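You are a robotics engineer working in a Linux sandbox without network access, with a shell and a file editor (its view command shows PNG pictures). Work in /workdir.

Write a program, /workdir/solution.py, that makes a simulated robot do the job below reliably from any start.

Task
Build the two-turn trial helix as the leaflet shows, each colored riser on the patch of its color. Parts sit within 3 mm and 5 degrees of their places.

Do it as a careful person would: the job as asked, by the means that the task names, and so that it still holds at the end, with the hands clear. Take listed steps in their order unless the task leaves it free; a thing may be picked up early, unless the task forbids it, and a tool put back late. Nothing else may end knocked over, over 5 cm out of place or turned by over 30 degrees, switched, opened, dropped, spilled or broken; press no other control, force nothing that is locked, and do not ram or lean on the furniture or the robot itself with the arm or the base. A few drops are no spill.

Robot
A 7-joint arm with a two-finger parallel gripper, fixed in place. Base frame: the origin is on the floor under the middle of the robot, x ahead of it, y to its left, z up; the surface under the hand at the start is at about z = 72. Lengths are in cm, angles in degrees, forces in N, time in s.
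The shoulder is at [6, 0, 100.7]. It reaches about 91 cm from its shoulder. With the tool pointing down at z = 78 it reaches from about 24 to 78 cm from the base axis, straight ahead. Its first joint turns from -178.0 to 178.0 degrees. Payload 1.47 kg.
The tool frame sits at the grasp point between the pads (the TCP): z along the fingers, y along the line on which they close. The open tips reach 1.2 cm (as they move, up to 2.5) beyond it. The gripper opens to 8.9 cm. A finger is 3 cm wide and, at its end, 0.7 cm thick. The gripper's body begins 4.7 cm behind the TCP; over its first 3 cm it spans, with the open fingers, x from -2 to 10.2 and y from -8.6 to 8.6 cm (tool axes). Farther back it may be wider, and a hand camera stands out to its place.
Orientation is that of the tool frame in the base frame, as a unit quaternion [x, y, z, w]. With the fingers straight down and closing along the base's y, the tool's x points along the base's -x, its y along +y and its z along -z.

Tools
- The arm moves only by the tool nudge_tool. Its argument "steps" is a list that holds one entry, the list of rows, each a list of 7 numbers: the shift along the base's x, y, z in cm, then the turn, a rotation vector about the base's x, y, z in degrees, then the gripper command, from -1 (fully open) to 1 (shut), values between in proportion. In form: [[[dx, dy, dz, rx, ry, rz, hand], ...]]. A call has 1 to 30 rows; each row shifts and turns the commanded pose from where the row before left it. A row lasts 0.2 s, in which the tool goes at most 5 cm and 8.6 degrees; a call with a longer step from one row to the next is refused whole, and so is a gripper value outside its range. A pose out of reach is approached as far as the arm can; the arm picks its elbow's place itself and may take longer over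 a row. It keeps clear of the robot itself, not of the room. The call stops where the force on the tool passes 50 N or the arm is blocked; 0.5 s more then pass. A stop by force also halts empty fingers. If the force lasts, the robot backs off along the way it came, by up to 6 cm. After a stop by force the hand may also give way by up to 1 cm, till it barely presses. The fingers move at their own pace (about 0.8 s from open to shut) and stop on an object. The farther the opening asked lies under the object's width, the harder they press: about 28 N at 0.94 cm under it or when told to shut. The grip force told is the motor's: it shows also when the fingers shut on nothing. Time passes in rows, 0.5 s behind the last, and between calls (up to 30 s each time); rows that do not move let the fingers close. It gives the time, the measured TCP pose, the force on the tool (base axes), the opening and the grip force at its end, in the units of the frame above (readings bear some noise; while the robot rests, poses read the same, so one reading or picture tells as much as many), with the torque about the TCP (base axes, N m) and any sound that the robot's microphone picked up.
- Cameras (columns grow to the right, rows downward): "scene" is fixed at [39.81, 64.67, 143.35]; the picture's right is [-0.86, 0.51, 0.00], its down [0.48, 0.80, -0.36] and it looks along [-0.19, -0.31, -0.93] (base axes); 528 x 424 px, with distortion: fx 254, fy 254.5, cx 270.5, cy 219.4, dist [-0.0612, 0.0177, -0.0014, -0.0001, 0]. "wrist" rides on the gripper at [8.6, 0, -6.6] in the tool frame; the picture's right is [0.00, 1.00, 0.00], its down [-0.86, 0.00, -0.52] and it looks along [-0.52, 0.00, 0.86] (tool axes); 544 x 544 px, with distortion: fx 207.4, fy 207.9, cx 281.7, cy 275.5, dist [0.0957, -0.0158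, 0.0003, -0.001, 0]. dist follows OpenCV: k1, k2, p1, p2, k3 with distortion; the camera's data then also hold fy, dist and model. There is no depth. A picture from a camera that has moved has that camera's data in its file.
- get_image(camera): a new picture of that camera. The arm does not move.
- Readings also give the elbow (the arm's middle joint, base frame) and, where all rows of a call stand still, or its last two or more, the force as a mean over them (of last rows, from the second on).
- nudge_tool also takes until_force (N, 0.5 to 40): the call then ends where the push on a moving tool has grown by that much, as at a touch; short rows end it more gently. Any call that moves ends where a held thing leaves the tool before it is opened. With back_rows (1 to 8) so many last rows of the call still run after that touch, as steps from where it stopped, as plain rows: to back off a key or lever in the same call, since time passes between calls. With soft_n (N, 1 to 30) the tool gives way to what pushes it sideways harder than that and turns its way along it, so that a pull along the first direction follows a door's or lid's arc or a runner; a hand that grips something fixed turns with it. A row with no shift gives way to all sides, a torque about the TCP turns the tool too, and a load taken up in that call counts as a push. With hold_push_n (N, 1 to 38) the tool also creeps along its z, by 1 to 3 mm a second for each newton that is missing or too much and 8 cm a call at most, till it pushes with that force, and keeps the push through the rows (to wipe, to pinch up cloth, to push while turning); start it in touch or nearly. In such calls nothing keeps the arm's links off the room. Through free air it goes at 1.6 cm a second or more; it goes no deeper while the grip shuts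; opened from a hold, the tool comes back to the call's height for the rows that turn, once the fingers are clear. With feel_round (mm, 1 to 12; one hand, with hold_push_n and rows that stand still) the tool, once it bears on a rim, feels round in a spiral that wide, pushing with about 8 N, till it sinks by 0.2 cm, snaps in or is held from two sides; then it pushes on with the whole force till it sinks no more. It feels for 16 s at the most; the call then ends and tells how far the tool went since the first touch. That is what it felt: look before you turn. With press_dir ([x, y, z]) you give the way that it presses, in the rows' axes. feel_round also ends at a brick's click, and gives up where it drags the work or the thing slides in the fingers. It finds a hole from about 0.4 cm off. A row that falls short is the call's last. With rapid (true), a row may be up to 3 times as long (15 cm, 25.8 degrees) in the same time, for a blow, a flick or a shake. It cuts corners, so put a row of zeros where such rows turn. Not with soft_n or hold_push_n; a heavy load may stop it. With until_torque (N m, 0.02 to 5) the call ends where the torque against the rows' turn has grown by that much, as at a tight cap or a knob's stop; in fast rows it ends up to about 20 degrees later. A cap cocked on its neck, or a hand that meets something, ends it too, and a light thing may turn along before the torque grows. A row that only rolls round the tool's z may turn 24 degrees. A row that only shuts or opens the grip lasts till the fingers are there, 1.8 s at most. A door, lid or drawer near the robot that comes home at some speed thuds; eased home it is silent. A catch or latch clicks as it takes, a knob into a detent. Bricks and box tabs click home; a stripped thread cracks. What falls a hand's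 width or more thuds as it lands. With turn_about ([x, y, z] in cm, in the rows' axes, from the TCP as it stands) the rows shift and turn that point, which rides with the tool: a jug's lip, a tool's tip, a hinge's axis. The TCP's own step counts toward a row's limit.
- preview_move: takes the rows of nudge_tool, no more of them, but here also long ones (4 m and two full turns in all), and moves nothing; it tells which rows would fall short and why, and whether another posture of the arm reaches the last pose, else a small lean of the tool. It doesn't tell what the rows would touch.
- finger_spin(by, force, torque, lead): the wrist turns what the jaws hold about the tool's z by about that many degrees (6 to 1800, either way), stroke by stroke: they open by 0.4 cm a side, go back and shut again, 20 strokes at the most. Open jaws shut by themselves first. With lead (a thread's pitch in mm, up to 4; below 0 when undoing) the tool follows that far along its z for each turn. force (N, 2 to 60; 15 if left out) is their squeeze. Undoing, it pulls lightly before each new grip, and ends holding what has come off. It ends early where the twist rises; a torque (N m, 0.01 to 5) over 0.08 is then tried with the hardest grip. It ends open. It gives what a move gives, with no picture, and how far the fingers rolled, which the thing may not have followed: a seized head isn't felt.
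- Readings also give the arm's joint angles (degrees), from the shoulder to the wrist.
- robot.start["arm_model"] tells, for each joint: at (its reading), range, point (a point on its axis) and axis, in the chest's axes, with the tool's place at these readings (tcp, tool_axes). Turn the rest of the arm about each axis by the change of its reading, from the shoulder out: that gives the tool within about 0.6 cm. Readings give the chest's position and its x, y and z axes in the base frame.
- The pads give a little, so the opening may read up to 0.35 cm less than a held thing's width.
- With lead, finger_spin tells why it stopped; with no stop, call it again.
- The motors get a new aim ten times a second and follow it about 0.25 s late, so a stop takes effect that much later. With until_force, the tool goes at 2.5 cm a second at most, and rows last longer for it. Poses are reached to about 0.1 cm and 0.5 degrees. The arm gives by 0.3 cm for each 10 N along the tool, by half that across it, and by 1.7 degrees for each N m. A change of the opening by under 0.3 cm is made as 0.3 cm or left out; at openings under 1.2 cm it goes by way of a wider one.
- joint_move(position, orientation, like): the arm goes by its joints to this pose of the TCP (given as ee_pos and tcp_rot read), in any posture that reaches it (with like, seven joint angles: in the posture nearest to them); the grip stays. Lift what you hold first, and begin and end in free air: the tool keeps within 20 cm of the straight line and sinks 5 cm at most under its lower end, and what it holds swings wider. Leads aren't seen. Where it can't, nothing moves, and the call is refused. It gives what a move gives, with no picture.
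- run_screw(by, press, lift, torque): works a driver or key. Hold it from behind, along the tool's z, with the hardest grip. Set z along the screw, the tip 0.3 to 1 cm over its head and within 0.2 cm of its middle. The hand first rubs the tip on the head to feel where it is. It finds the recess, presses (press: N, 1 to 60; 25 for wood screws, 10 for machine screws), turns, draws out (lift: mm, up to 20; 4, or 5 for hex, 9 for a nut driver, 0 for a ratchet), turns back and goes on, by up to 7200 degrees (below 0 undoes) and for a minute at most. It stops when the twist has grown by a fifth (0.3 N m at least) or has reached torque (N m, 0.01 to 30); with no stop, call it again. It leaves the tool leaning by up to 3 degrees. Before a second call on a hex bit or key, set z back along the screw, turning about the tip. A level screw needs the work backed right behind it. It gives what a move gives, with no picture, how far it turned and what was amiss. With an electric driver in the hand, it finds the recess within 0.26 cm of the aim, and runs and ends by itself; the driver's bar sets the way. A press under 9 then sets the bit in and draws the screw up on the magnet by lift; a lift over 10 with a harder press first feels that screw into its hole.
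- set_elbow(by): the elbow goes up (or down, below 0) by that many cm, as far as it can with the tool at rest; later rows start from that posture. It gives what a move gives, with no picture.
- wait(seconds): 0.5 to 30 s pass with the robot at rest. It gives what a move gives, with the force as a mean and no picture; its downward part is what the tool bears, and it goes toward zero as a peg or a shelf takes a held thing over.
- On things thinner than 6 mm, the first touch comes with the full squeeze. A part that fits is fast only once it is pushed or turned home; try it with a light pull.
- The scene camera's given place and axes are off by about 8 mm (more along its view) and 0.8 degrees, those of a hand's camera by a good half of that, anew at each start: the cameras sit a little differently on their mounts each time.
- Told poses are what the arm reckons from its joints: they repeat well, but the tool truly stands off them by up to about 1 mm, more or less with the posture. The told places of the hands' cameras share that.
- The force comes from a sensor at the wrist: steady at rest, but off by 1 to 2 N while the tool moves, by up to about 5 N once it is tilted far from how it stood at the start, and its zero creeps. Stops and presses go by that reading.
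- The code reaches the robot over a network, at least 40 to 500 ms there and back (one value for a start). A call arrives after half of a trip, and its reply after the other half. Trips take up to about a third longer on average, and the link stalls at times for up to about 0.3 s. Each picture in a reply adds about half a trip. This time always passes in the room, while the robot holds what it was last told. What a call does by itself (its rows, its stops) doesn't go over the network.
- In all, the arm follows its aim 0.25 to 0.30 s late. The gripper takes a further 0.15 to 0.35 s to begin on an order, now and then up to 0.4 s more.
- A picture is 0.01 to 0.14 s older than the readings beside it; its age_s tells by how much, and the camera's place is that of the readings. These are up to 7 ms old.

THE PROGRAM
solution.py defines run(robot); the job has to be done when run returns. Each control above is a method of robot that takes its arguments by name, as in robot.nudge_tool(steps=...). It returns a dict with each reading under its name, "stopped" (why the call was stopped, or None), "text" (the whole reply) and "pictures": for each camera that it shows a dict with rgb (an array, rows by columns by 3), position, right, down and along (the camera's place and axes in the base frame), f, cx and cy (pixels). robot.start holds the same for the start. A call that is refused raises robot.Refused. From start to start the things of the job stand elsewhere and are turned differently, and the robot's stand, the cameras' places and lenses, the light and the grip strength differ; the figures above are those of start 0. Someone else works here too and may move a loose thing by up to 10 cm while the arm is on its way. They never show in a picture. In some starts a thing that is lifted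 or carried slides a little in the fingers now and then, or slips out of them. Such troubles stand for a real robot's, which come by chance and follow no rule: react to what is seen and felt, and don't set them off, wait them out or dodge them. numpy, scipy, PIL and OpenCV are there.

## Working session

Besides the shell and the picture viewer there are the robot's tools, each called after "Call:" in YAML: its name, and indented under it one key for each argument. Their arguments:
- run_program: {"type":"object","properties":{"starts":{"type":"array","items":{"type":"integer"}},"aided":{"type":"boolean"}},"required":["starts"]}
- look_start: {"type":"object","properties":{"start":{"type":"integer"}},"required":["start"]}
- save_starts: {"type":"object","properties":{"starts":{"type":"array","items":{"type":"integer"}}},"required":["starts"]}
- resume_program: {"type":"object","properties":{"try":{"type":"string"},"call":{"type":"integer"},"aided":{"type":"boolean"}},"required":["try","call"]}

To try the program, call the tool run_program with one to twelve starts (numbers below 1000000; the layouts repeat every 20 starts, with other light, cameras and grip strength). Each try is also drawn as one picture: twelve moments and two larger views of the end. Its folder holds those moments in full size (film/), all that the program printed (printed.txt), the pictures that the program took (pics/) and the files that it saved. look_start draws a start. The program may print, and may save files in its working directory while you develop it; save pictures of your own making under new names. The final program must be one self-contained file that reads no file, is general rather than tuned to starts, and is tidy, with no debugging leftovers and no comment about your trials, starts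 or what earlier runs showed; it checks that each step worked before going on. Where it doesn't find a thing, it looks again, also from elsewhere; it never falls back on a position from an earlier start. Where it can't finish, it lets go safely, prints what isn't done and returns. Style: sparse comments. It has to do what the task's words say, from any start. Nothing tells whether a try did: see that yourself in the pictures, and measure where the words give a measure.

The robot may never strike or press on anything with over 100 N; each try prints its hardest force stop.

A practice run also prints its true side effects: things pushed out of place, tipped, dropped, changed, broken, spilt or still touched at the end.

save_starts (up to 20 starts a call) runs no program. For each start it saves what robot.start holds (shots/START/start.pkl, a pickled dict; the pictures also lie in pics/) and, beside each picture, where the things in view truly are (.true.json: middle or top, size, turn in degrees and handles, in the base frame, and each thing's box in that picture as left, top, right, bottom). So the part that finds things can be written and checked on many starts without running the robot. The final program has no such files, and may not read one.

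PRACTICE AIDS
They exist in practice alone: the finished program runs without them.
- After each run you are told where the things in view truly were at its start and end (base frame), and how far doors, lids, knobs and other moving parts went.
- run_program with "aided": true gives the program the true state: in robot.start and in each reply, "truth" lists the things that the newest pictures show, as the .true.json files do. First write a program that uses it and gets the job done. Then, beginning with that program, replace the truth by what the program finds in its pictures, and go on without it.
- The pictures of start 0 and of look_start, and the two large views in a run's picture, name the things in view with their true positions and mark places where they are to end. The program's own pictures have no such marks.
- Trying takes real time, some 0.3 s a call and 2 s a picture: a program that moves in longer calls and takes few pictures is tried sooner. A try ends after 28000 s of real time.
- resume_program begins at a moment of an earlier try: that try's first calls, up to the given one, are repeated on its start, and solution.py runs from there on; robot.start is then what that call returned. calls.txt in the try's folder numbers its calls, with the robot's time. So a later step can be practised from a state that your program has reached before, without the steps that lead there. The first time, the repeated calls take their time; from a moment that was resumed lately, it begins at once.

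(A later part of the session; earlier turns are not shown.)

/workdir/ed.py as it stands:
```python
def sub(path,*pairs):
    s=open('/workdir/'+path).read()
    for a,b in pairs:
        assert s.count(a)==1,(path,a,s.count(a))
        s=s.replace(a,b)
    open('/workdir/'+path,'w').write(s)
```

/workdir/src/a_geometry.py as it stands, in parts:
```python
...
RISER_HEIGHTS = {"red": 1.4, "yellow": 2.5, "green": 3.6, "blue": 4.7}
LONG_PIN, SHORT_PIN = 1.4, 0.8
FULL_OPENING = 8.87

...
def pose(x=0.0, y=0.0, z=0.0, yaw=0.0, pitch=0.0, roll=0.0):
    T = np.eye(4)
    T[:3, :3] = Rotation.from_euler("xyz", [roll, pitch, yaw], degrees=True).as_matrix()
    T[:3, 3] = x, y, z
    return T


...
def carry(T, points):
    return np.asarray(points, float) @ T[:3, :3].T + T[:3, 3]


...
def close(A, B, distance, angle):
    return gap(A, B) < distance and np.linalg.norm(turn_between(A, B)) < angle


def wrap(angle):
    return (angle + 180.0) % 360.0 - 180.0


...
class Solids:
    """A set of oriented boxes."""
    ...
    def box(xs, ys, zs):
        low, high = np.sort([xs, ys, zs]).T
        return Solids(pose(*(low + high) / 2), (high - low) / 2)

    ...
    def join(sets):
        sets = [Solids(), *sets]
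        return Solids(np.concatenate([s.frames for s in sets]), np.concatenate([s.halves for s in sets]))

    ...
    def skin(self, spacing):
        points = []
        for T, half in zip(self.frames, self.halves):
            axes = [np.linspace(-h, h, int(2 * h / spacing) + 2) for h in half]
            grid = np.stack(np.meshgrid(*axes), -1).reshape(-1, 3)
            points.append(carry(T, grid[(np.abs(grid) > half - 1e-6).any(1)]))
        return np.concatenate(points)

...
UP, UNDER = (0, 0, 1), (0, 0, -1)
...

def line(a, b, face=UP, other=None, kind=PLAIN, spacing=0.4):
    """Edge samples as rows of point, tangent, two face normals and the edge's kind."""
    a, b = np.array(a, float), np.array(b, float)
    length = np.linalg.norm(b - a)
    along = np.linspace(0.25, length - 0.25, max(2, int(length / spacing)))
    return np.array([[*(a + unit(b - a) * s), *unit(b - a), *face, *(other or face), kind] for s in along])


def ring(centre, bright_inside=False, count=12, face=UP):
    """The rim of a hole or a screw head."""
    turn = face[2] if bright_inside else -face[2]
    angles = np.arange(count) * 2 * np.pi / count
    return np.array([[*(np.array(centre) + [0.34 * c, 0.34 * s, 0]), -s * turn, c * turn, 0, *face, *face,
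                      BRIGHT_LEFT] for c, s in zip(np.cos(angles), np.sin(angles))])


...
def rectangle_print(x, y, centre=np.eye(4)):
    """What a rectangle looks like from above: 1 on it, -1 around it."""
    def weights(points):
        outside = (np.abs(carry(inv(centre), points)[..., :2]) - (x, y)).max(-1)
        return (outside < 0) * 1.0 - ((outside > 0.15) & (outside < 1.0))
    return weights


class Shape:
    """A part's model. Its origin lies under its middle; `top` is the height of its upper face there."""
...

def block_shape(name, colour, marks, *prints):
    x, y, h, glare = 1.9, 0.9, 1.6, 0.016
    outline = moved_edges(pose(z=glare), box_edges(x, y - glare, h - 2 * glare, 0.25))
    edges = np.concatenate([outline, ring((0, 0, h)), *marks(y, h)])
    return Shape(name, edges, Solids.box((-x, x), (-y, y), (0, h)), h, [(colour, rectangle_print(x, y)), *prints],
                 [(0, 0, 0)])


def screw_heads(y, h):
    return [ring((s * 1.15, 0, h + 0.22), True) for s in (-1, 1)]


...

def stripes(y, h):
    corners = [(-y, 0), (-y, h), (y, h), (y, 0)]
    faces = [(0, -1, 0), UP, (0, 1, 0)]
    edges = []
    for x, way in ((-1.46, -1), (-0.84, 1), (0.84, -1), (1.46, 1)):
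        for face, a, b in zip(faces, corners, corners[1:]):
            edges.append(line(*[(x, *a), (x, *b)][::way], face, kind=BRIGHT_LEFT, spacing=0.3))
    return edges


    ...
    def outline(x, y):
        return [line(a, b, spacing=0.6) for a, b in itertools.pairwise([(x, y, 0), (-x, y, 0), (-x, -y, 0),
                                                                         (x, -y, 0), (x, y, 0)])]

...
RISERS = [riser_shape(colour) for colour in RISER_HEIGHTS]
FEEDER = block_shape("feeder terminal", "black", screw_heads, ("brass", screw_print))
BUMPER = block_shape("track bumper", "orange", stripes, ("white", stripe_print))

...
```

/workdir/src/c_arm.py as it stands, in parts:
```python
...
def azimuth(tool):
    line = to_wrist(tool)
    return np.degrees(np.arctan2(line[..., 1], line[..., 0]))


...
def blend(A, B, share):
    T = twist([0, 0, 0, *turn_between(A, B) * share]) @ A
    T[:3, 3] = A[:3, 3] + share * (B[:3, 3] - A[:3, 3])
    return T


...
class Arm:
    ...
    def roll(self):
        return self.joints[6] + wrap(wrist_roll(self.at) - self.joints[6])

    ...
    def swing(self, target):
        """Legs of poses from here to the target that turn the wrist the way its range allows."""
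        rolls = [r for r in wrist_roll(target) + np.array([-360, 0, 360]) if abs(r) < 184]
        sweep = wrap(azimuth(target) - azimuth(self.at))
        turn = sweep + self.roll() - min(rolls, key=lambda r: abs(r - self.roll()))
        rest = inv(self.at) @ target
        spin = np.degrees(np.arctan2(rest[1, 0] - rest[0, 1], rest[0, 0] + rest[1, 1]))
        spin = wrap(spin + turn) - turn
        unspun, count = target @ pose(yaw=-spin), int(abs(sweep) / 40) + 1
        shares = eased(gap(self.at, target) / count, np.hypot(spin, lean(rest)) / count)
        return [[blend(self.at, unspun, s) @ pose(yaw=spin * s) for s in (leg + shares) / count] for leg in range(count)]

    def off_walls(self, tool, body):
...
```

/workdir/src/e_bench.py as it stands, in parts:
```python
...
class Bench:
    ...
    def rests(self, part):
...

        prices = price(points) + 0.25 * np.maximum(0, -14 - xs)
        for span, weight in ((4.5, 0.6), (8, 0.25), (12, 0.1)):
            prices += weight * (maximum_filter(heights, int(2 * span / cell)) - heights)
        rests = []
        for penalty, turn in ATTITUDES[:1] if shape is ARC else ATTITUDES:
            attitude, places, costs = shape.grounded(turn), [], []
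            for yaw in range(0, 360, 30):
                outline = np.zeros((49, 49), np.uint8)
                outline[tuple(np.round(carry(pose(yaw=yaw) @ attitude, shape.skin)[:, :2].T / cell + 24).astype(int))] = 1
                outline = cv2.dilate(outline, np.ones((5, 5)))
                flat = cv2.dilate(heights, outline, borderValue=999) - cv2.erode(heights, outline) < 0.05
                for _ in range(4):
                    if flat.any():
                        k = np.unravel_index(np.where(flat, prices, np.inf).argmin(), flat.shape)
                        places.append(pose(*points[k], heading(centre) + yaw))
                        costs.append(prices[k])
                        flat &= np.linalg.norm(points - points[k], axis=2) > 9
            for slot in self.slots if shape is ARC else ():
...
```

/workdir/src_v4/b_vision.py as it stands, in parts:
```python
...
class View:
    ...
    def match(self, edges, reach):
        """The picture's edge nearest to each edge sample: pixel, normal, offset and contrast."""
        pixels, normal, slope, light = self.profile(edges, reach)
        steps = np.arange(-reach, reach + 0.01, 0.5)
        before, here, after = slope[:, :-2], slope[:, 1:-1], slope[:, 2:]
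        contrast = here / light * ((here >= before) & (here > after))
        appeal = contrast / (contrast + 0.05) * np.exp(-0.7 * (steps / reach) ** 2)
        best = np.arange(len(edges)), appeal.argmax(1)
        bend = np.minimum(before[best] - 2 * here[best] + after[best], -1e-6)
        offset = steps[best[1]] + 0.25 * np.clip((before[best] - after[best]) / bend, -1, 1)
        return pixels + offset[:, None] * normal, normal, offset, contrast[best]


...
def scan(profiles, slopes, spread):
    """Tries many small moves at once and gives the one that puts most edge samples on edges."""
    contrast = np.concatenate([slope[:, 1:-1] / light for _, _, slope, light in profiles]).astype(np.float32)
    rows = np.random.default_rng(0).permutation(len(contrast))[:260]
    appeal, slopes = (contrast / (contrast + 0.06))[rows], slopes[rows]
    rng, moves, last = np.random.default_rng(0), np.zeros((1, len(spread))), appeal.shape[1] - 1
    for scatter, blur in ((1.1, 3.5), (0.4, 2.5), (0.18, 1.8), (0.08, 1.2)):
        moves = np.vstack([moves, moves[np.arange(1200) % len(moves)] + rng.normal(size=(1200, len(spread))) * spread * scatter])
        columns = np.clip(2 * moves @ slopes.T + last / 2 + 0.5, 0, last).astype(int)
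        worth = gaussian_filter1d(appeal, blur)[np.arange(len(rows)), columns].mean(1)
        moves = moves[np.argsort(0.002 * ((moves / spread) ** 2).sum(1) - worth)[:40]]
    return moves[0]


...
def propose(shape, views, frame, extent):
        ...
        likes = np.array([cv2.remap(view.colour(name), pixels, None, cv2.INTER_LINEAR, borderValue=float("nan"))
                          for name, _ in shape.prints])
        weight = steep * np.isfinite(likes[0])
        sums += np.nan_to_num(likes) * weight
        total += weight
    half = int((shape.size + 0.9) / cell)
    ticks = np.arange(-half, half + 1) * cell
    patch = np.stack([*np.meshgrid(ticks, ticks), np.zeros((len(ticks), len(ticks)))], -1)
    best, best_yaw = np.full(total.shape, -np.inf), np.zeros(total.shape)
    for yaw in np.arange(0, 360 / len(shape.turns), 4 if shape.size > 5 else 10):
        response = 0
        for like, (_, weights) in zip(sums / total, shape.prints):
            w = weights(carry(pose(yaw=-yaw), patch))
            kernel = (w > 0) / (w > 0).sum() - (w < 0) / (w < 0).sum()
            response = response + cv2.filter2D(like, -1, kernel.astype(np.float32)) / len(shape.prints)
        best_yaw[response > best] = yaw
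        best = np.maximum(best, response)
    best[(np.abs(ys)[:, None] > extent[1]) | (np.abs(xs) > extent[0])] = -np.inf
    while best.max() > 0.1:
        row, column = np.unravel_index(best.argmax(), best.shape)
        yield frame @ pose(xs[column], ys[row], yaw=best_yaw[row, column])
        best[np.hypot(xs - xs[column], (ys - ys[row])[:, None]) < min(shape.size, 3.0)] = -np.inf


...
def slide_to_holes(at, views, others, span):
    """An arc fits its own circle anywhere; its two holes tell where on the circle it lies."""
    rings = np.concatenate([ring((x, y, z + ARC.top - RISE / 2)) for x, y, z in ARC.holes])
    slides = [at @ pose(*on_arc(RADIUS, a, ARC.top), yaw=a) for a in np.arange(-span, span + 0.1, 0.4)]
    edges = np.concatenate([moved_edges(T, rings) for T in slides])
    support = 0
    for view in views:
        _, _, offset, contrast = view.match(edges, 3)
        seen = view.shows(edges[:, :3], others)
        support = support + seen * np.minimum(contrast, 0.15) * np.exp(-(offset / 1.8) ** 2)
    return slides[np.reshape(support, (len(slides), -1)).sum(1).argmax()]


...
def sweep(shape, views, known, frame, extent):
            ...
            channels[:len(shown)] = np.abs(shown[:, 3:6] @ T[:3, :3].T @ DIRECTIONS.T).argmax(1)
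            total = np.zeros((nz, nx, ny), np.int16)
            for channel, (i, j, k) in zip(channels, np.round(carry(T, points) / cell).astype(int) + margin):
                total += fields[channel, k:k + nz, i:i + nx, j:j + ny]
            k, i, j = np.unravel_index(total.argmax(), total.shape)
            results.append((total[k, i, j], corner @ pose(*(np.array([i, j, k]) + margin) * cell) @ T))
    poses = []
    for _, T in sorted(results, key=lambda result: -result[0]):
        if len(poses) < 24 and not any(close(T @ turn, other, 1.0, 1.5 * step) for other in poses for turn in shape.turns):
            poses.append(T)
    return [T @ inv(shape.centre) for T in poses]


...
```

```bash
cd /workdir && python3 - <<'E'
from ed import sub
sub('src/a_geometry.py',
("def line(a, b, face=UP","def segment(a, b, face=UP"),
("def block_shape(name, colour, marks, *prints):\n    x, y, h, glare = 1.9, 0.9, 1.6, 0.016\n",
 "def block_shape(name, colour, marks, mark_print):\n    (x, y, h), glare = BLOCK, 0.016\n"),
("ring((0, 0, h)), *marks(y, h)])\n    return Shape(name, edges, Solids.box((-x, x), (-y, y), (0, h)), h, [(colour, rectangle_print(x, y)), *prints],\n                 [(0, 0, 0)])",
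 "ring((0, 0, h)), *marks])\n    prints = [(colour, rectangle_print(x, y)), mark_print]\n    return Shape(name, edges, Solids.box((-x, x), (-y, y), (0, h)), h, prints, [(0, 0, 0)])"),
("def screw_heads(y, h):\n    return [ring((s * 1.15, 0, h + 0.22), True) for s in (-1, 1)]",
 "def screw_heads():\n    return [ring((s * 1.15, 0, BLOCK[2] + 0.22), True) for s in (-1, 1)]"),
("def stripes(y, h):\n","def stripes():\n    _, y, h = BLOCK\n"),
('"black", screw_heads, (','"black", screw_heads(), ('),
('"orange", stripes, (','"orange", stripes(), ('),
("LONG_PIN, SHORT_PIN = 1.4, 0.8\n","BLOCK = (1.9, 0.9, 1.6)\nLONG_PIN, SHORT_PIN = 1.4, 0.8\n"))
import re
s=open('src/a_geometry.py').read()
s=re.sub(r'(?<![A-Za-z_.])line\(','segment(',s)
s=s.replace("""        return [segment(a, b, spacing=0.6) for a, b in itertools.pairwise([(x, y, 0), (-x, y, 0), (-x, -y, 0),
                                                                         (x, -y, 0), (x, y, 0)])]
""","""        corners = [(x, y, 0), (-x, y, 0), (-x, -y, 0), (x, -y, 0), (x, y, 0)]
        return [segment(a, b, spacing=0.6) for a, b in itertools.pairwise(corners)]
""")
open('src/a_geometry.py','w').write(s)
sub('src/b_vision.py',
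("        moves = np.vstack([moves, moves[np.arange(1200) % len(moves)] + rng.normal(size=(1200, len(spread))) * spread * scatter])\n",
 "        noise = rng.normal(size=(1200, len(spread))) * spread * scatter\n        moves = np.vstack([moves, moves[np.arange(len(noise)) % len(moves)] + noise])\n"),
("""        if len(poses) < 24 and not any(close(T @ turn, other, 1.0, 1.5 * step) for other in poses for turn in shape.turns):
            poses.append(T)
""","""        alike = (close(T @ turn, other, 1.0, 1.5 * step) for other in poses for turn in shape.turns)
        if len(poses) < 24 and not any(alike):
            poses.append(T)
"""),
("""        best = np.arange(len(edges)), appeal.argmax(1)
        bend = np.minimum(before[best] - 2 * here[best] + after[best], -1e-6)
        offset = steps[best[1]] + 0.25 * np.clip((before[best] - after[best]) / bend, -1, 1)
        return pixels + offset[:, None] * normal, normal, offset, contrast[best]
""","""        peak = np.arange(len(edges)), appeal.argmax(1)
        bend = np.minimum(before[peak] - 2 * here[peak] + after[peak], -1e-6)
        offset = steps[peak[1]] + 0.25 * np.clip((before[peak] - after[peak]) / bend, -1, 1)
        return pixels + offset[:, None] * normal, normal, offset, contrast[peak]
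"""),
("""    best, best_yaw = np.full(total.shape, -np.inf), np.zeros(total.shape)
""","""    scores, yaws = np.full(total.shape, -np.inf), np.zeros(total.shape)
"""),
("""        best_yaw[response > best] = yaw
        best = np.maximum(best, response)
    best[(np.abs(ys)[:, None] > extent[1]) | (np.abs(xs) > extent[0])] = -np.inf
    while best.max() > 0.1:
        row, column = np.unravel_index(best.argmax(), best.shape)
        yield frame @ pose(xs[column], ys[row], yaw=best_yaw[row, column])
        best[np.hypot(""","""        yaws[response > scores] = yaw
        scores = np.maximum(scores, response)
    scores[(np.abs(ys)[:, None] > extent[1]) | (np.abs(xs) > extent[0])] = -np.inf
    while scores.max() > 0.1:
        row, column = np.unravel_index(scores.argmax(), scores.shape)
        yield frame @ pose(xs[column], ys[row], yaw=yaws[row, column])
        scores[np.hypot("""),
("    support = 0\n    for view in views:\n        _, _, offset","    votes = 0\n    for view in views:\n        _, _, offset"),
("        support = support + seen *","        votes = votes + seen *"),
("np.reshape(support, (len(slides), -1))","np.reshape(votes, (len(slides), -1))"))
sub('src/c_arm.py',
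("        sweep = wrap(azimuth(target) - azimuth(self.at))\n        turn = sweep + self.roll()","        slew = wrap(azimuth(target) - azimuth(self.at))\n        turn = slew + self.roll()"),
("int(abs(sweep) / 40) + 1","int(abs(slew) / 40) + 1"),
("""        return [[blend(self.at, unspun, s) @ pose(yaw=spin * s) for s in (leg + shares) / count] for leg in range(count)]
""","""        legs = [(leg + shares) / count for leg in range(count)]
        return [[blend(self.at, unspun, s) @ pose(yaw=spin * s) for s in leg] for leg in legs]
"""))
sub('src/e_bench.py',
("""                outline = np.zeros((49, 49), np.uint8)
                outline[tuple(np.round(carry(pose(yaw=yaw) @ attitude, shape.skin)[:, :2].T / cell + 24).astype(int))] = 1
""","""                outline, skin = np.zeros((49, 49), np.uint8), carry(pose(yaw=yaw) @ attitude, shape.skin)
                outline[tuple(np.round(skin[:, :2].T / cell + 24).astype(int))] = 1
"""))
E
./mk.sh final; awk 'length>120{print FILENAME":"FNR": "length": "$0}' src/*.py; grep -n 'line(' src/*.py
python3 - <<'E'
import numpy as np,glob
new={}; exec(open('/workdir/solution.py').read(),new)
old={}; exec(''.join(open(f).read() for f in sorted(glob.glob('/workdir/src_v4/[a-z]_*.py'))),old)
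for k in ('BOARD','ARC','ARCH','FEEDER','BUMPER'):
    a,b=new[k].edges,old[k].edges
    print(k,a.shape,b.shape,a.shape==b.shape and np.abs(a-b).max())
E
```

```text
1863 solution.py
src/a_geometry.py:378:    def outline(x, y):
src/a_geometry.py:382:    edges = [moved_edges(station(k), side) for k in range(4) for side in outline(4.09, 2.39)]
src/a_geometry.py:383:    edges += [moved_edges(pose(yaw=45), side[::2]) for side in outline(14.44, 14.44)]
BOARD (256, 13) (256, 13) 0.0
ARC (314, 13) (314, 13) 0.0
ARCH (232, 13) (232, 13) 0.0
FEEDER (160, 13) (160, 13) 0.016000000000000014
BUMPER (200, 13) (200, 13) 0.016000000000000014
```

Call:
run_program:
  starts: [100,101,102,103,104,105,106,107,108,109,110,111]

```text
start 100: the program ran to its end; ended at 1148 s after 634 calls; force stops 0; side effects: none; picture: runs/024_start100/film.png
truly, at the start (base frame, cm): helix baseboard middle [42.8, 30.9, 72.8], turned -45.0 degrees; red riser middle [34.8, 39.1, 74.3], turned 45.0 degrees; yellow riser middle [34.7, 22.9, 74.8], turned -45.0 degrees; green riser middle [51.4, 39.4, 75.4], turned -45.0 degrees; blue riser middle [50.9, 22.8, 75.9], turned 45.0 degrees; arch riser middle [6.0, 48.1, 75.5], turned 50.0 degrees; arch riser middle [12.5, 42.6, 75.5], turned 50.0 degrees; arch riser middle [48.7, 5.0, 75.5], turned 39.0 degrees; arch riser middle [55.9, 0.7, 75.5], turned 45.0 degrees; arch riser middle [60.8, -9.6, 75.2], turned -166.0 degrees; roadbed arc middle [17.9, 48.9, 74.2], turned -40.0 degrees; roadbed arc middle [61.7, 6.6, 74.2], turned -45.0 degrees; roadbed arc middle [21.8, 53.5, 74.2], turned -40.0 degrees; roadbed arc middle [66.0, 10.9, 74.2], turned -45.0 degrees; roadbed arc middle [25.8, 58.2, 74.2], turned -40.0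 degrees; roadbed arc middle [70.4, 15.2, 74.2], turned -45.0 degrees
truly, at the end (base frame, cm): helix baseboard middle [42.9, 31.0, 72.8], turned -45.0 degrees; red riser middle [30.9, 31.0, 74.3], turned 0.0 degrees; yellow riser middle [42.8, 19.0, 74.8], turned 90.0 degrees; green riser middle [54.8, 30.9, 75.4], turned 0.0 degrees; blue riser middle [43.0, 43.0, 75.9], turned 89.0 degrees; arch riser middle [43.0, 43.0, 80.5], turned 89.0 degrees; arch riser middle [30.9, 31.1, 77.2], turned 0.0 degrees; arch riser middle [42.8, 19.0, 78.3], turned 90.0 degrees; arch riser middle [54.9, 30.9, 79.4], turned 0.0 degrees; arch riser middle [30.9, 31.1, 81.6], turned 180.0 degrees; roadbed arc middle [50.3, 23.5, 80.8], turned -135.0 degrees; roadbed arc middle [50.3, 38.4, 77.5], turned -46.0 degrees; roadbed arc middle [35.5, 38.6, 83.0], turned 45.0 degrees; roadbed arc middle [35.5, 23.6, 79.7], turned 135.0 degrees; roadbed arc middle [50.4, 38.4, 81.9], turned -46.0 degrees; roadbed arc middle [35.5, 38.5, 78.6], turned 45.0 degrees
Trying again: the part has slipped out of the fingers.
The helix is built.

start 101: the program ran to its end; ended at 880 s after 593 calls; force stops 0; side effects: none; picture: runs/024_start101/film.png
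truly, at the start (base frame, cm): helix baseboard middle [38.6, 33.8, 72.8], turned -42.0 degrees; red riser middle [30.0, 41.5, 74.3], turned 48.0 degrees; yellow riser middle [30.9, 25.2, 74.8], turned -42.0 degrees; green riser middle [46.6, 42.7, 75.4], turned -42.0 degrees; blue riser middle [47.2, 26.1, 75.9], turned 48.0 degrees; arch riser middle [3.7, 48.7, 75.2], turned -133.0 degrees; arch riser middle [9.9, 46.7, 75.5], turned 45.0 degrees; arch riser middle [45.5, 10.4, 75.5], turned 42.0 degrees; arch riser middle [51.2, 4.1, 75.5], turned 42.0 degrees; arch riser middle [56.9, -2.2, 75.5], turned 42.0 degrees; roadbed arc middle [15.7, 52.5, 74.2], turned -45.0 degrees; roadbed arc middle [57.3, 9.6, 74.2], turned -48.0 degrees; roadbed arc middle [20.1, 56.9, 74.2], turned -45.0 degrees; roadbed arc middle [61.9, 13.7, 74.2], turned -48.0 degrees; roadbed arc middle [24.4, 61.2, 74.2], turned -45.0 degrees; roadbed arc middle [66.4, 17.8, 74.2], turned -48.0 degrees
truly, at the end (base frame, cm): helix baseboard middle [38.6, 33.8, 72.8], turned -42.0 degrees; yellow riser middle [39.3, 21.9, 74.8], turned 93.0 degrees; green riser middle [50.6, 34.4, 75.4], turned 3.0 degrees; blue riser middle [37.9, 45.8, 75.9], turned 93.0 degrees; arch riser middle [26.7, 33.3, 81.6], turned -177.0 degrees; arch riser middle [38.0, 45.8, 80.5], turned 93.0 degrees; arch riser middle [26.6, 33.2, 77.2], turned 3.0 degrees; arch riser middle [39.3, 21.9, 78.3], turned 93.0 degrees; arch riser middle [50.7, 34.4, 79.4], turned 3.0 degrees; roadbed arc middle [31.6, 26.1, 79.7], turned 138.0 degrees; roadbed arc middle [46.5, 26.8, 80.8], turned -132.0 degrees; roadbed arc middle [30.8, 40.9, 78.6], turned 48.0 degrees; roadbed arc middle [30.8, 40.9, 83.0], turned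 48.0 degrees; roadbed arc middle [45.6, 41.6, 77.5], turned -42.0 degrees; roadbed arc middle [45.7, 41.6, 81.9], turned -42.0 degrees; roadbed arc middle [46.5, 26.8, 76.4], turned -132.0 degrees
The helix is built.

start 102: the program ran to its end; ended at 956 s after 589 calls; force stops 0; side effects: none; picture: runs/024_start102/film.png
truly, at the start (base frame, cm): helix baseboard middle [43.9, 30.3, 72.8], turned -44.0 degrees; red riser middle [35.6, 38.3, 74.3], turned 46.0 degrees; yellow riser middle [36.0, 22.0, 74.8], turned -44.0 degrees; green riser middle [52.2, 39.0, 75.4], turned -44.0 degrees; blue riser middle [52.2, 22.4, 75.9], turned 46.0 degrees; arch riser middle [2.9, 55.0, 75.2], turned 22.0 degrees; arch riser middle [9.7, 42.5, 75.2], turned -121.0 degrees; arch riser middle [49.8, 6.7, 75.5], turned 45.0 degrees; arch riser middle [57.9, -2.2, 75.5], turned -148.0 degrees; arch riser middle [63.9, -8.5, 75.2], turned -8.0 degrees; roadbed arc middle [19.3, 49.0, 74.2], turned -45.0 degrees; roadbed arc middle [61.7, 6.6, 74.2], turned -45.0 degrees; roadbed arc middle [23.6, 53.3, 74.2], turned -45.0 degrees; roadbed arc middle [66.0, 10.9, 74.2], turned -45.0 degrees; roadbed arc middle [27.9, 57.6, 74.2], turned -45.0 degrees; roadbed arc middle [70.3, 15.2, 74.2], turned -45.0 degrees
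truly, at the end (base frame, cm): helix baseboard middle [43.9, 30.4, 72.8], turned -44.0 degrees; yellow riser middle [44.2, 18.4, 74.8], turned 92.0 degrees; green riser middle [55.9, 30.7, 75.4], turned 1.0 degrees; blue riser middle [43.7, 42.4, 75.9], turned 91.0 degrees; arch riser middle [32.0, 30.2, 81.6], turned 2.0 degrees; arch riser middle [43.6, 42.4, 80.5], turned -89.0 degrees; arch riser middle [44.2, 18.4, 78.3], turned 92.0 degrees; arch riser middle [31.9, 30.2, 77.2], turned -179.0 degrees; arch riser middle [55.9, 30.7, 79.4], turned 2.0 degrees; roadbed arc middle [51.5, 23.2, 80.8], turned -134.0 degrees; roadbed arc middle [36.4, 37.7, 83.0], turned 46.0 degrees; roadbed arc middle [36.7, 22.9, 79.7], turned 136.0 degrees; roadbed arc middle [51.1, 38.0, 81.9], turned -44.0 degrees; roadbed arc middle [51.1, 38.0, 77.5], turned -44.0 degrees; roadbed arc middle [36.4, 37.7, 78.6], turned 46.0 degrees; roadbed arc middle [51.5, 23.1, 76.4], turned -134.0 degrees
The helix is built.

start 103: the program ran to its end; ended at 896 s after 596 calls; force stops 0; side effects: none; picture: runs/024_start103/film.png
truly, at the start (base frame, cm): helix baseboard middle [43.1, 37.5, 72.8], turned -45.0 degrees; red riser middle [35.0, 45.6, 74.3], turned 45.0 degrees; yellow riser middle [35.0, 29.3, 74.8], turned -45.0 degrees; green riser middle [51.6, 46.0, 75.4], turned -45.0 degrees; blue riser middle [51.3, 29.3, 75.9], turned 45.0 degrees; arch riser middle [2.3, 56.9, 75.2], turned -53.0 degrees; arch riser middle [14.5, 46.1, 75.5], turned -165.0 degrees; arch riser middle [50.6, 12.1, 75.5], turned 47.0 degrees; arch riser middle [55.3, 2.4, 75.2], turned -125.0 degrees; arch riser middle [63.0, 0.5, 75.5], turned 47.0 degrees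; roadbed arc middle [19.5, 56.6, 74.2], turned -48.0 degrees; roadbed arc middle [62.5, 12.4, 74.2], turned -43.0 degrees; roadbed arc middle [24.0, 60.7, 74.2], turned -48.0 degrees; roadbed arc middle [66.6, 16.8, 74.2], turned -43.0 degrees; roadbed arc middle [28.5, 64.8, 74.2], turned -48.0 degrees; roadbed arc middle [70.8, 21.3, 74.2], turned -43.0 degrees
truly, at the end (base frame, cm): helix baseboard middle [43.1, 37.5, 72.8], turned -45.0 degrees; yellow riser middle [43.2, 25.5, 74.8], turned -90.0 degrees; green riser middle [55.2, 37.5, 75.4], turned 180.0 degrees; blue riser middle [43.2, 49.5, 75.9], turned 90.0 degrees; arch riser middle [43.2, 49.5, 80.5], turned -90.0 degrees; arch riser middle [55.2, 37.5, 79.4], turned 180.0 degrees; arch riser middle [31.2, 37.5, 77.2], turned 0.0 degrees; arch riser middle [31.2, 37.6, 81.6], turned -180.0 degrees; arch riser middle [43.2, 25.5, 78.3], turned 90.0 degrees; roadbed arc middle [35.8, 45.0, 78.6], turned 45.0 degrees; roadbed arc middle [35.8, 30.1, 79.7], turned 135.0 degrees; roadbed arc middle [50.6, 45.0, 77.5], turned -45.0 degrees; roadbed arc middle [50.6, 44.9, 81.9], turned -45.0 degrees; roadbed arc middle [35.8, 30.1, 75.3], turned 135.0 degrees; roadbed arc middle [50.6, 30.0, 80.8], turned -135.0 degrees; roadbed arc middle [50.6, 30.1, 76.4], turned -135.0 degrees
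The helix is built.

start 104: the program ran to its end; ended at 863 s after 593 calls; force stops 0; side effects: none; picture: runs/024_start104/film.png
truly, at the start (base frame, cm): helix baseboard middle [49.2, 23.1, 72.8], turned -44.0 degrees; red riser middle [40.8, 31.0, 74.3], turned 46.0 degrees; yellow riser middle [41.2, 14.8, 74.8], turned -44.0 degrees; green riser middle [57.4, 31.8, 75.4], turned -44.0 degrees; blue riser middle [57.5, 15.2, 75.9], turned 46.0 degrees; arch riser middle [13.6, 41.2, 75.5], turned 45.0 degrees; arch riser middle [19.6, 35.1, 75.5], turned 45.0 degrees; arch riser middle [56.9, -0.3, 75.5], turned 45.0 degrees; arch riser middle [61.6, -6.6, 75.5], turned -67.0 degrees; arch riser middle [67.0, -14.9, 75.2], turned -142.0 degrees; roadbed arc middle [25.5, 41.0, 74.2], turned -45.0 degrees; roadbed arc middle [68.8, -0.5, 74.2], turned -45.0 degrees; roadbed arc middle [29.8, 45.2, 74.2], turned -45.0 degrees; roadbed arc middle [73.1, 3.8, 74.2], turned -45.0 degrees; roadbed arc middle [34.2, 49.5, 74.2], turned -45.0 degrees; roadbed arc middle [77.4, 8.2, 74.2], turned -45.0 degrees
truly, at the end (base frame, cm): helix baseboard middle [49.2, 23.1, 72.8], turned -44.0 degrees; red riser middle [37.2, 22.9, 74.3], turned 1.0 degrees; yellow riser middle [49.5, 11.2, 74.8], turned 91.0 degrees; green riser middle [61.2, 23.4, 75.4], turned 2.0 degrees; blue riser middle [48.9, 35.1, 75.9], turned 92.0 degrees; arch riser middle [49.5, 11.1, 78.3], turned 92.0 degrees; arch riser middle [37.3, 22.8, 77.2], turned 2.0 degrees; arch riser middle [48.9, 35.2, 80.5], turned 92.0 degrees; arch riser middle [61.2, 23.4, 79.4], turned 2.0 degrees; arch riser middle [37.3, 22.8, 81.6], turned -178.0 degrees; roadbed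 arc middle [42.0, 15.6, 75.3], turned 136.0 degrees; roadbed arc middle [56.8, 15.9, 80.8], turned -134.0 degrees; roadbed arc middle [56.9, 15.9, 76.4], turned -134.0 degrees; roadbed arc middle [42.0, 15.5, 79.7], turned 136.0 degrees; roadbed arc middle [41.6, 30.4, 78.6], turned 47.0 degrees; roadbed arc middle [56.5, 30.8, 81.9], turned -44.0 degrees
The helix is built.

start 105: the program ran to its end; ended at 913 s after 581 calls; force stops 0; side effects: none; picture: runs/024_start105/film.png
truly, at the start (base frame, cm): helix baseboard middle [38.9, 33.5, 72.8], turned -43.0 degrees; red riser middle [30.4, 41.3, 74.3], turned 47.0 degrees; yellow riser middle [31.1, 25.1, 74.8], turned -43.0 degrees; green riser middle [47.0, 42.4, 75.4], turned -43.0 degrees; blue riser middle [47.3, 25.8, 75.9], turned 47.0 degrees; arch riser middle [9.9, 68.3, 74.9], turned -137.0 degrees; arch riser middle [5.6, 52.9, 75.5], turned -45.0 degrees; arch riser middle [44.6, 8.9, 75.5], turned -59.0 degrees; arch riser middle [52.0, 1.0, 75.5], turned 7.0 degrees; arch riser middle [57.9, -5.8, 75.2], turned 54.0 degrees; roadbed arc middle [15.7, 52.5, 74.2], turned -45.0 degrees; roadbed arc middle [58.2, 10.1, 74.2], turned -45.0 degrees; roadbed arc middle [20.1, 56.9, 74.2], turned -45.0 degrees; roadbed arc middle [62.5, 14.4, 74.2], turned -45.0 degrees; roadbed arc middle [24.4, 61.2, 74.2], turned -45.0 degrees; roadbed arc middle [66.8, 18.8, 74.2], turned -45.0 degrees
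truly, at the end (base frame, cm): helix baseboard middle [38.9, 33.6, 72.8], turned -43.0 degrees; red riser middle [26.9, 33.1, 74.3], turned 3.0 degrees; yellow riser middle [39.4, 21.5, 74.8], turned 92.0 degrees; green riser middle [50.9, 34.1, 75.4], turned 2.0 degrees; blue riser middle [38.4, 45.6, 75.9], turned 92.0 degrees; arch riser middle [39.5, 21.6, 78.3], turned -88.0 degrees; arch riser middle [27.0, 33.1, 81.6], turned -177.0 degrees; arch riser middle [50.9, 34.1, 79.4], turned 2.0 degrees; arch riser middle [27.0, 33.1, 77.2], turned 3.0 degrees; arch riser middle [38.4, 45.6, 80.5], turned 93.0 degrees; roadbed arc middle [31.3, 40.7, 83.0], turned 48.0 degrees; roadbed arc middle [31.9, 25.9, 79.7], turned 137.0 degrees; roadbed arc middle [46.0, 41.4, 81.9], turned -43.0 degrees; roadbed arc middle [31.2, 40.7, 78.6], turned 48.0 degrees; roadbed arc middle [46.7, 26.5, 80.8], turned -132.0 degrees; roadbed arc middle [46.7, 26.4, 76.4], turned -133.0 degrees
The helix is built.

start 106: the program ran to its end; ended at 1021 s after 572 calls; force stops 0; side effects: none; picture: runs/024_start106/film.png
truly, at the start (base frame, cm): helix baseboard middle [50.3, 23.3, 72.8], turned -44.0 degrees; red riser middle [42.1, 31.4, 74.3], turned 46.0 degrees; yellow riser middle [42.3, 15.1, 74.8], turned -44.0 degrees; green riser middle [58.7, 31.9, 75.4], turned -44.0 degrees; blue riser middle [58.5, 15.3, 75.9], turned 46.0 degrees; arch riser middle [12.9, 42.2, 75.5], turned 48.0 degrees; arch riser middle [20.5, 36.1, 75.5], turned 45.0 degrees; arch riser middle [56.6, -2.3, 75.5], turned 142.0 degrees; arch riser middle [62.3, -7.2, 75.5], turned 44.0 degrees; arch riser middle [68.2, -13.3, 75.5], turned 44.0 degrees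; roadbed arc middle [26.4, 41.9, 74.2], turned -45.0 degrees; roadbed arc middle [68.3, -1.5, 74.2], turned -46.0 degrees; roadbed arc middle [30.7, 46.3, 74.2], turned -45.0 degrees; roadbed arc middle [72.6, 2.8, 74.2], turned -46.0 degrees; roadbed arc middle [35.0, 50.6, 74.2], turned -45.0 degrees; roadbed arc middle [77.0, 7.0, 74.2], turned -46.0 degrees
truly, at the end (base frame, cm): helix baseboard middle [50.3, 23.3, 72.8], turned -44.0 degrees; red riser middle [38.4, 23.2, 74.3], turned 1.0 degrees; yellow riser middle [50.5, 11.4, 74.8], turned 91.0 degrees; green riser middle [62.4, 23.5, 75.4], turned 1.0 degrees; blue riser middle [50.2, 35.3, 75.9], turned 90.0 degrees; arch riser middle [62.4, 23.5, 79.4], turned 1.0 degrees; arch riser middle [38.4, 23.2, 77.2], turned 1.0 degrees; arch riser middle [50.5, 11.3, 78.3], turned -89.0 degrees; arch riser middle [38.4, 23.2, 81.6], turned 1.0 degrees; arch riser middle [50.2, 35.4, 80.5], turned 90.0 degrees; roadbed arc middle [42.9, 30.7, 78.6], turned 46.0 degrees; roadbed arc middle [57.7, 30.8, 77.5], turned -44.0 degrees; roadbed arc middle [57.9, 16.0, 80.8], turned -134.0 degrees; roadbed arc middle [57.9, 16.0, 76.4], turned -134.0 degrees; roadbed arc middle [43.1, 15.9, 79.7], turned 135.0 degrees; roadbed arc middle [57.7, 30.8, 81.9], turned -44.0 degrees
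The helix is built.

start 107: the program ran to its end; ended at 1102 s after 589 calls; force stops 0; side effects: none; picture: runs/024_start107/film.png
truly, at the start (base frame, cm): helix baseboard middle [47.8, 33.9, 72.8], turned -47.0 degrees; red riser middle [39.9, 42.2, 74.3], turned 43.0 degrees; yellow riser middle [39.4, 26.0, 74.8], turned -47.0 degrees; green riser middle [56.5, 42.1, 75.4], turned -47.0 degrees; blue riser middle [55.6, 25.5, 75.9], turned 43.0 degrees; arch riser middle [9.9, 64.2, 75.2], turned -17.0 degrees; arch riser middle [5.2, 54.1, 75.2], turned -23.0 degrees; arch riser middle [53.4, 10.3, 75.5], turned 45.0 degrees; arch riser middle [57.1, 2.7, 75.5], turned -61.0 degrees; arch riser middle [66.0, -2.3, 75.5], turned 108.0 degrees; roadbed arc middle [21.4, 53.4, 74.2], turned -45.0 degrees; roadbed arc middle [65.3, 10.1, 74.2], turned -45.0 degrees; roadbed arc middle [25.7, 57.7, 74.2], turned -45.0 degrees; roadbed arc middle [69.6, 14.4, 74.2], turned -45.0 degrees; roadbed arc middle [30.0, 62.1, 74.2], turned -45.0 degrees; roadbed arc middle [73.9, 18.8, 74.2], turned -45.0 degrees
truly, at the end (base frame, cm): helix baseboard middle [47.8, 33.9, 72.8], turned -47.0 degrees; yellow riser middle [47.4, 21.8, 74.8], turned 88.0 degrees; green riser middle [59.8, 33.5, 75.4], turned -2.0 degrees; blue riser middle [48.2, 45.9, 75.9], turned 88.0 degrees; arch riser middle [35.9, 34.3, 81.6], turned -2.0 degrees; arch riser middle [48.2, 45.9, 80.5], turned -92.0 degrees; arch riser middle [35.9, 34.2, 77.2], turned -2.0 degrees; arch riser middle [47.5, 21.9, 78.3], turned 88.0 degrees; arch riser middle [59.9, 33.5, 79.4], turned 178.0 degrees; roadbed arc middle [55.0, 26.2, 76.4], turned -137.0 degrees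; roadbed arc middle [40.6, 41.6, 83.0], turned 43.0 degrees; roadbed arc middle [40.2, 26.7, 75.3], turned 133.0 degrees; roadbed arc middle [55.5, 41.0, 81.9], turned -47.0 degrees; roadbed arc middle [55.5, 41.1, 77.5], turned -47.0 degrees; roadbed arc middle [40.3, 26.7, 79.7], turned 133.0 degrees; roadbed arc middle [40.7, 41.5, 78.6], turned 43.0 degrees
Trying again: the part has slipped out of the fingers.
The helix is built.

start 108: the program ran to its end; ended at 1099 s after 638 calls; force stops 0; side effects: none; picture: runs/024_start108/film.png
truly, at the start (base frame, cm): helix baseboard middle [51.0, 29.6, 72.8], turned -134.0 degrees; red riser middle [59.0, 37.9, 74.3], turned -44.0 degrees; yellow riser middle [42.7, 37.5, 74.8], turned -134.0 degrees; green riser middle [59.7, 21.3, 75.4], turned -134.0 degrees; blue riser middle [43.1, 21.2, 75.9], turned -44.0 degrees; arch riser middle [10.5, 44.4, 75.5], turned 46.0 degrees; arch riser middle [16.6, 38.5, 75.5], turned 46.0 degrees; arch riser middle [51.6, 1.2, 75.5], turned -48.0 degrees; arch riser middle [59.4, -2.8, 75.5], turned 45.0 degrees; arch riser middle [65.4, -8.8, 75.5], turned 45.0 degrees; roadbed arc middle [22.4, 44.4, 74.2], turned -44.0 degrees; roadbed arc middle [65.3, 3.1, 74.2], turned -45.0 degrees; roadbed arc middle [26.7, 48.8, 74.2], turned -44.0 degrees; roadbed arc middle [69.6, 7.4, 74.2], turned -45.0 degrees; roadbed arc middle [30.9, 53.1, 74.2], turned -44.0 degrees; roadbed arc middle [73.9, 11.7, 74.2], turned -45.0 degrees
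truly, at the end (base frame, cm): helix baseboard middle [51.1, 29.6, 72.8], turned -134.0 degrees; red riser middle [50.8, 41.6, 74.3], turned 92.0 degrees; green riser middle [51.4, 17.6, 75.4], turned -89.0 degrees; blue riser middle [63.1, 29.9, 75.9], turned 2.0 degrees; arch riser middle [39.1, 29.3, 78.3], turned 1.0 degrees; arch riser middle [50.8, 41.7, 77.2], turned 92.0 degrees; arch riser middle [63.1, 30.0, 80.5], turned 2.0 degrees; arch riser middle [51.4, 17.7, 79.4], turned 92.0 degrees; arch riser middle [50.8, 41.6, 81.6], turned 92.0 degrees; roadbed arc middle [43.5, 36.9, 79.7], turned 46.0 degrees; roadbed arc middle [58.8, 22.4, 77.5], turned -133.0 degrees; roadbed arc middle [58.4, 37.3, 78.6], turned -44.0 degrees; roadbed arc middle [43.9, 22.1, 80.8], turned 136.0 degrees; roadbed arc middle [43.9, 22.0, 76.4], turned 136.0 degrees; roadbed arc middle [58.7, 22.5, 81.9], turned -133.0 degrees; roadbed arc middle [43.5, 36.8, 75.3], turned 46.0 degrees
Trying again: the fingers missed the track bumper.
Trying again: the track bumper is no longer in its place.
The helix is built.

start 109: the program ran to its end; ended at 1090 s after 586 calls; force stops 0; side effects: none; picture: runs/024_start109/film.png
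truly, at the start (base frame, cm): helix baseboard middle [48.0, 33.5, 72.8], turned 47.0 degrees; red riser middle [40.1, 25.1, 74.3], turned 137.0 degrees; yellow riser middle [56.3, 25.6, 74.8], turned 47.0 degrees; green riser middle [39.3, 41.7, 75.4], turned 47.0 degrees; blue riser middle [55.9, 41.8, 75.9], turned 137.0 degrees; arch riser middle [10.7, 56.7, 75.2], turned -13.0 degrees; arch riser middle [19.9, 46.4, 75.2], turned -117.0 degrees; arch riser middle [58.1, 12.3, 75.5], turned 42.0 degrees; arch riser middle [62.4, 6.9, 75.5], turned -120.0 degrees; arch riser middle [69.6, -0.2, 75.5], turned 42.0 degrees; roadbed arc middle [28.6, 55.9, 74.2], turned -46.0 degrees; roadbed arc middle [70.0, 11.6, 74.2], turned -48.0 degrees; roadbed arc middle [33.0, 60.1, 74.2], turned -46.0 degrees; roadbed arc middle [74.5, 15.8, 74.2], turned -48.0 degrees; roadbed arc middle [37.4, 64.3, 74.2], turned -46.0 degrees; roadbed arc middle [79.0, 19.9, 74.2], turned -48.0 degrees
truly, at the end (base frame, cm): helix baseboard middle [48.0, 33.5, 72.8], turned 47.0 degrees; red riser middle [48.4, 21.5, 74.3], turned -88.0 degrees; yellow riser middle [60.1, 33.8, 74.8], turned 2.0 degrees; green riser middle [47.7, 45.5, 75.4], turned 91.0 degrees; blue riser middle [36.1, 33.2, 75.9], turned -179.0 degrees; arch riser middle [48.5, 21.6, 81.6], turned -88.0 degrees; arch riser middle [36.1, 33.2, 80.5], turned -178.0 degrees; arch riser middle [47.7, 45.6, 79.4], turned 92.0 degrees; arch riser middle [60.1, 33.9, 78.3], turned -178.0 degrees; arch riser middle [48.4, 21.6, 77.2], turned 92.0 degrees; roadbed arc middle [55.7, 26.3, 75.3], turned -133.0 degrees; roadbed arc middle [40.5, 40.8, 77.5], turned 47.0 degrees; roadbed arc middle [55.3, 41.1, 76.4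], turned -43.0 degrees; roadbed arc middle [40.9, 25.9, 78.6], turned 137.0 degrees; roadbed arc middle [55.8, 26.3, 79.7], turned -133.0 degrees; roadbed arc middle [55.3, 41.2, 80.8], turned -43.0 degrees
The helix is built.

start 110: the program ran to its end; ended at 1108 s after 585 calls; force stops 0; side effects: none; picture: runs/024_start110/film.png
truly, at the start (base frame, cm): helix baseboard middle [51.0, 29.9, 72.8], turned -45.0 degrees; red riser middle [42.9, 38.0, 74.3], turned 45.0 degrees; yellow riser middle [42.8, 21.8, 74.8], turned -45.0 degrees; green riser middle [59.5, 38.3, 75.4], turned -45.0 degrees; blue riser middle [59.1, 21.7, 75.9], turned 45.0 degrees; arch riser middle [24.6, 33.0, 75.5], turned -47.0 degrees; arch riser middle [20.1, 42.1, 75.5], turned 43.0 degrees; arch riser middle [56.9, 6.7, 75.5], turned 45.0 degrees; arch riser middle [62.9, 0.7, 75.5], turned 45.0 degrees; arch riser middle [66.3, -8.1, 75.2], turned 73.0 degrees; roadbed arc middle [26.2, 47.7, 74.2], turned -47.0 degrees; roadbed arc middle [68.8, 6.6, 74.2], turned -45.0 degrees; roadbed arc middle [30.7, 51.9, 74.2], turned -47.0 degrees; roadbed arc middle [73.1, 10.9, 74.2], turned -45.0 degrees; roadbed arc middle [35.1, 56.0, 74.2], turned -47.0 degrees; roadbed arc middle [77.4, 15.2, 74.2], turned -45.0 degrees
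truly, at the end (base frame, cm): helix baseboard middle [51.0, 29.9, 72.8], turned -45.0 degrees; red riser middle [39.0, 30.0, 74.3], turned 0.0 degrees; yellow riser middle [51.0, 17.9, 74.8], turned 90.0 degrees; green riser middle [63.0, 29.8, 75.4], turned 0.0 degrees; blue riser middle [51.1, 41.9, 75.9], turned 90.0 degrees; arch riser middle [51.1, 42.0, 80.5], turned -91.0 degrees; arch riser middle [39.1, 30.0, 77.2], turned 0.0 degrees; arch riser middle [51.0, 17.9, 78.3], turned 89.0 degrees; arch riser middle [63.1, 29.8, 79.4], turned 0.0 degrees; arch riser middle [39.1, 30.0, 81.6], turned 0.0 degrees; roadbed arc middle [43.6, 37.4, 78.6], turned 45.0 degrees; roadbed arc middle [43.7, 37.4, 83.0], turned 45.0 degrees; roadbed arc middle [58.5, 37.3, 77.5], turned -45.0 degrees; roadbed arc middle [58.5, 37.3, 81.9], turned -45.0 degrees; roadbed arc middle [58.4, 22.5, 76.4], turned -135.0 degrees; roadbed arc middle [43.6, 22.6, 79.7], turned 135.0 degrees
The helix is built.

start 111: the program ran to its end; ended at 869 s after 582 calls; force stops 0; side effects: none; picture: runs/024_start111/film.png
truly, at the start (base frame, cm): helix baseboard middle [46.7, 34.0, 72.8], turned -45.0 degrees; red riser middle [38.5, 42.1, 74.3], turned 45.0 degrees; yellow riser middle [38.5, 25.8, 74.8], turned -45.0 degrees; green riser middle [55.1, 42.4, 75.4], turned -45.0 degrees; blue riser middle [54.8, 25.8, 75.9], turned 45.0 degrees; arch riser middle [11.2, 62.8, 75.2], turned 21.0 degrees; arch riser middle [11.5, 46.4, 75.5], turned 92.0 degrees; arch riser middle [53.4, 10.3, 75.5], turned 45.0 degrees; arch riser middle [59.4, 4.3, 75.5], turned 45.0 degrees; arch riser middle [62.2, -3.7, 75.5], turned -24.0 degrees; roadbed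 arc middle [21.6, 51.6, 74.2], turned -46.0 degrees; roadbed arc middle [65.3, 10.1, 74.2], turned -45.0 degrees; roadbed arc middle [25.9, 55.9, 74.2], turned -46.0 degrees; roadbed arc middle [69.6, 14.4, 74.2], turned -45.0 degrees; roadbed arc middle [30.3, 60.1, 74.2], turned -46.0 degrees; roadbed arc middle [73.9, 18.8, 74.2], turned -45.0 degrees
truly, at the end (base frame, cm): helix baseboard middle [46.7, 34.0, 72.8], turned -45.0 degrees; red riser middle [34.7, 34.0, 74.3], turned 0.0 degrees; yellow riser middle [46.7, 22.0, 74.8], turned 90.0 degrees; green riser middle [58.7, 34.0, 75.4], turned 0.0 degrees; blue riser middle [46.7, 46.0, 75.9], turned 90.0 degrees; arch riser middle [34.8, 34.1, 81.6], turned 0.0 degrees; arch riser middle [34.8, 34.0, 77.2], turned 0.0 degrees; arch riser middle [58.8, 34.0, 79.4], turned 0.0 degrees; arch riser middle [46.7, 46.0, 80.5], turned 90.0 degrees; arch riser middle [46.8, 22.0, 78.3], turned 90.0 degrees; roadbed arc middle [54.2, 26.6, 76.4], turned -135.0 degrees; roadbed arc middle [54.2, 26.6, 80.8], turned -135.0 degrees; roadbed arc middle [39.3, 41.4, 78.6], turned 45.0 degrees; roadbed arc middle [39.3, 26.6, 79.7], turned 135.0 degrees; roadbed arc middle [54.2, 41.4, 77.5], turned -45.0 degrees; roadbed arc middle [54.2, 41.5, 81.9], turned -45.0 degrees
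The helix is built.
```

```bash
cd /workdir && cp solution.py sol_024.py && ls runs/024_start100 runs/024_start100/film; ls runs/024_start100/pics | wc -l; ls runs/024_start100/pics | tail -8; cat runs/024_start100/printed.txt; tail -30 runs/024_start100/calls.txt; cat lib.py
```

```text
runs/024_start100:
calls.txt
film
film.png
pics
printed.txt
solution.py

runs/024_start100/film:
00_0s.png
01_44s.png
02_83s.png
03_135s.png
04_194s.png
05_271s.png
06_381s.png
07_526s.png
08_726s.png
09_855s.png
10_999s.png
11_1148s.png
288
680_wrist.json
680_wrist.png
683_wrist.json
683_wrist.png
686_wrist.json
686_wrist.png
689_wrist.json
689_wrist.png
Trying again: the part has slipped out of the fingers.
The helix is built.
605 1101.9 s nudge_tool
606 1106.8 s nudge_tool
607 1107.2 s get_image
608 1109.1 s nudge_tool
609 1110.8 s nudge_tool
610 1112.7 s nudge_tool
611 1113.1 s get_image
612 1116.5 s nudge_tool
613 1118.0 s nudge_tool
614 1118.4 s get_image
615 1120.5 s nudge_tool
616 1121.9 s nudge_tool
617 1123.2 s joint_move
618 1124.6 s nudge_tool
619 1125.0 s get_image
620 1126.6 s nudge_tool
621 1127.9 s nudge_tool
622 1129.0 s joint_move
623 1130.9 s nudge_tool
624 1131.2 s get_image
625 1132.8 s nudge_tool
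626 1134.9 s nudge_tool
627 1135.3 s get_image
628 1137.7 s nudge_tool
629 1139.0 s nudge_tool
630 1139.3 s get_image
631 1141.5 s nudge_tool
632 1142.8 s nudge_tool
633 1143.2 s get_image
634 1147.8 s nudge_tool
import numpy as np, cv2, json, pickle
from scipy.spatial.transform import Rotation as Rot
def K_of(p): return np.array([[p['f'],0,p['cx']],[0,p.get('fy',p['f']),p['cy']],[0,0,1.]])
def R_of(p): return np.array([p['right'],p['down'],p['along']],float)
def rays(p,uv):
    uv=np.asarray(uv,float).reshape(-1,1,2)
    n=cv2.undistortPointsIter(uv,K_of(p),np.array(p['dist'],float),None,None,(3,50,1e-8)).reshape(-1,2)
    return np.c_[n,np.ones(len(n))]@R_of(p)
def onz(p,uv,z):
    d=rays(p,uv); o=np.array(p['position'],float)
    return o+d*((z-o[2])/d[:,2])[:,None]
def proj(p,X):
    X=np.asarray(X,float); c=(X-np.array(p['position'],float))@R_of(p).T
    x=c[...,0]/c[...,2]; y=c[...,1]/c[...,2]; k1,k2,p1,p2,k3=p['dist']; r=x*x+y*y
    g=1+r*(k1+r*(k2+r*k3))
    return np.stack([p['f']*(x*g+2*p1*x*y+p2*(r+2*x*x))+p['cx'],p['fy']*(y*g+p1*(r+2*y*y)+2*p2*x*y)+p['cy']],-1)
def load(path):
    p=json.load(open(path[:-4]+'.json')); p['rgb']=cv2.imread(path)[...,::-1].copy(); return p
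def sheet(ims,path,cols=3,size=544):
    rows=-(-len(ims)//cols); h=max(int(i.shape[0]*size/i.shape[1]) for i in ims)
    M=np.zeros((rows*h,cols*size,3),np.uint8)
    for i,im in enumerate(ims):
        im=cv2.resize(im,(size,int(im.shape[0]*size/im.shape[1])),interpolation=cv2.INTER_CUBIC)
        M[(i//cols)*h:(i//cols)*h+im.shape[0],(i%cols)*size:(i%cols+1)*size]=im
    cv2.imwrite(path,M[...,::-1])
```

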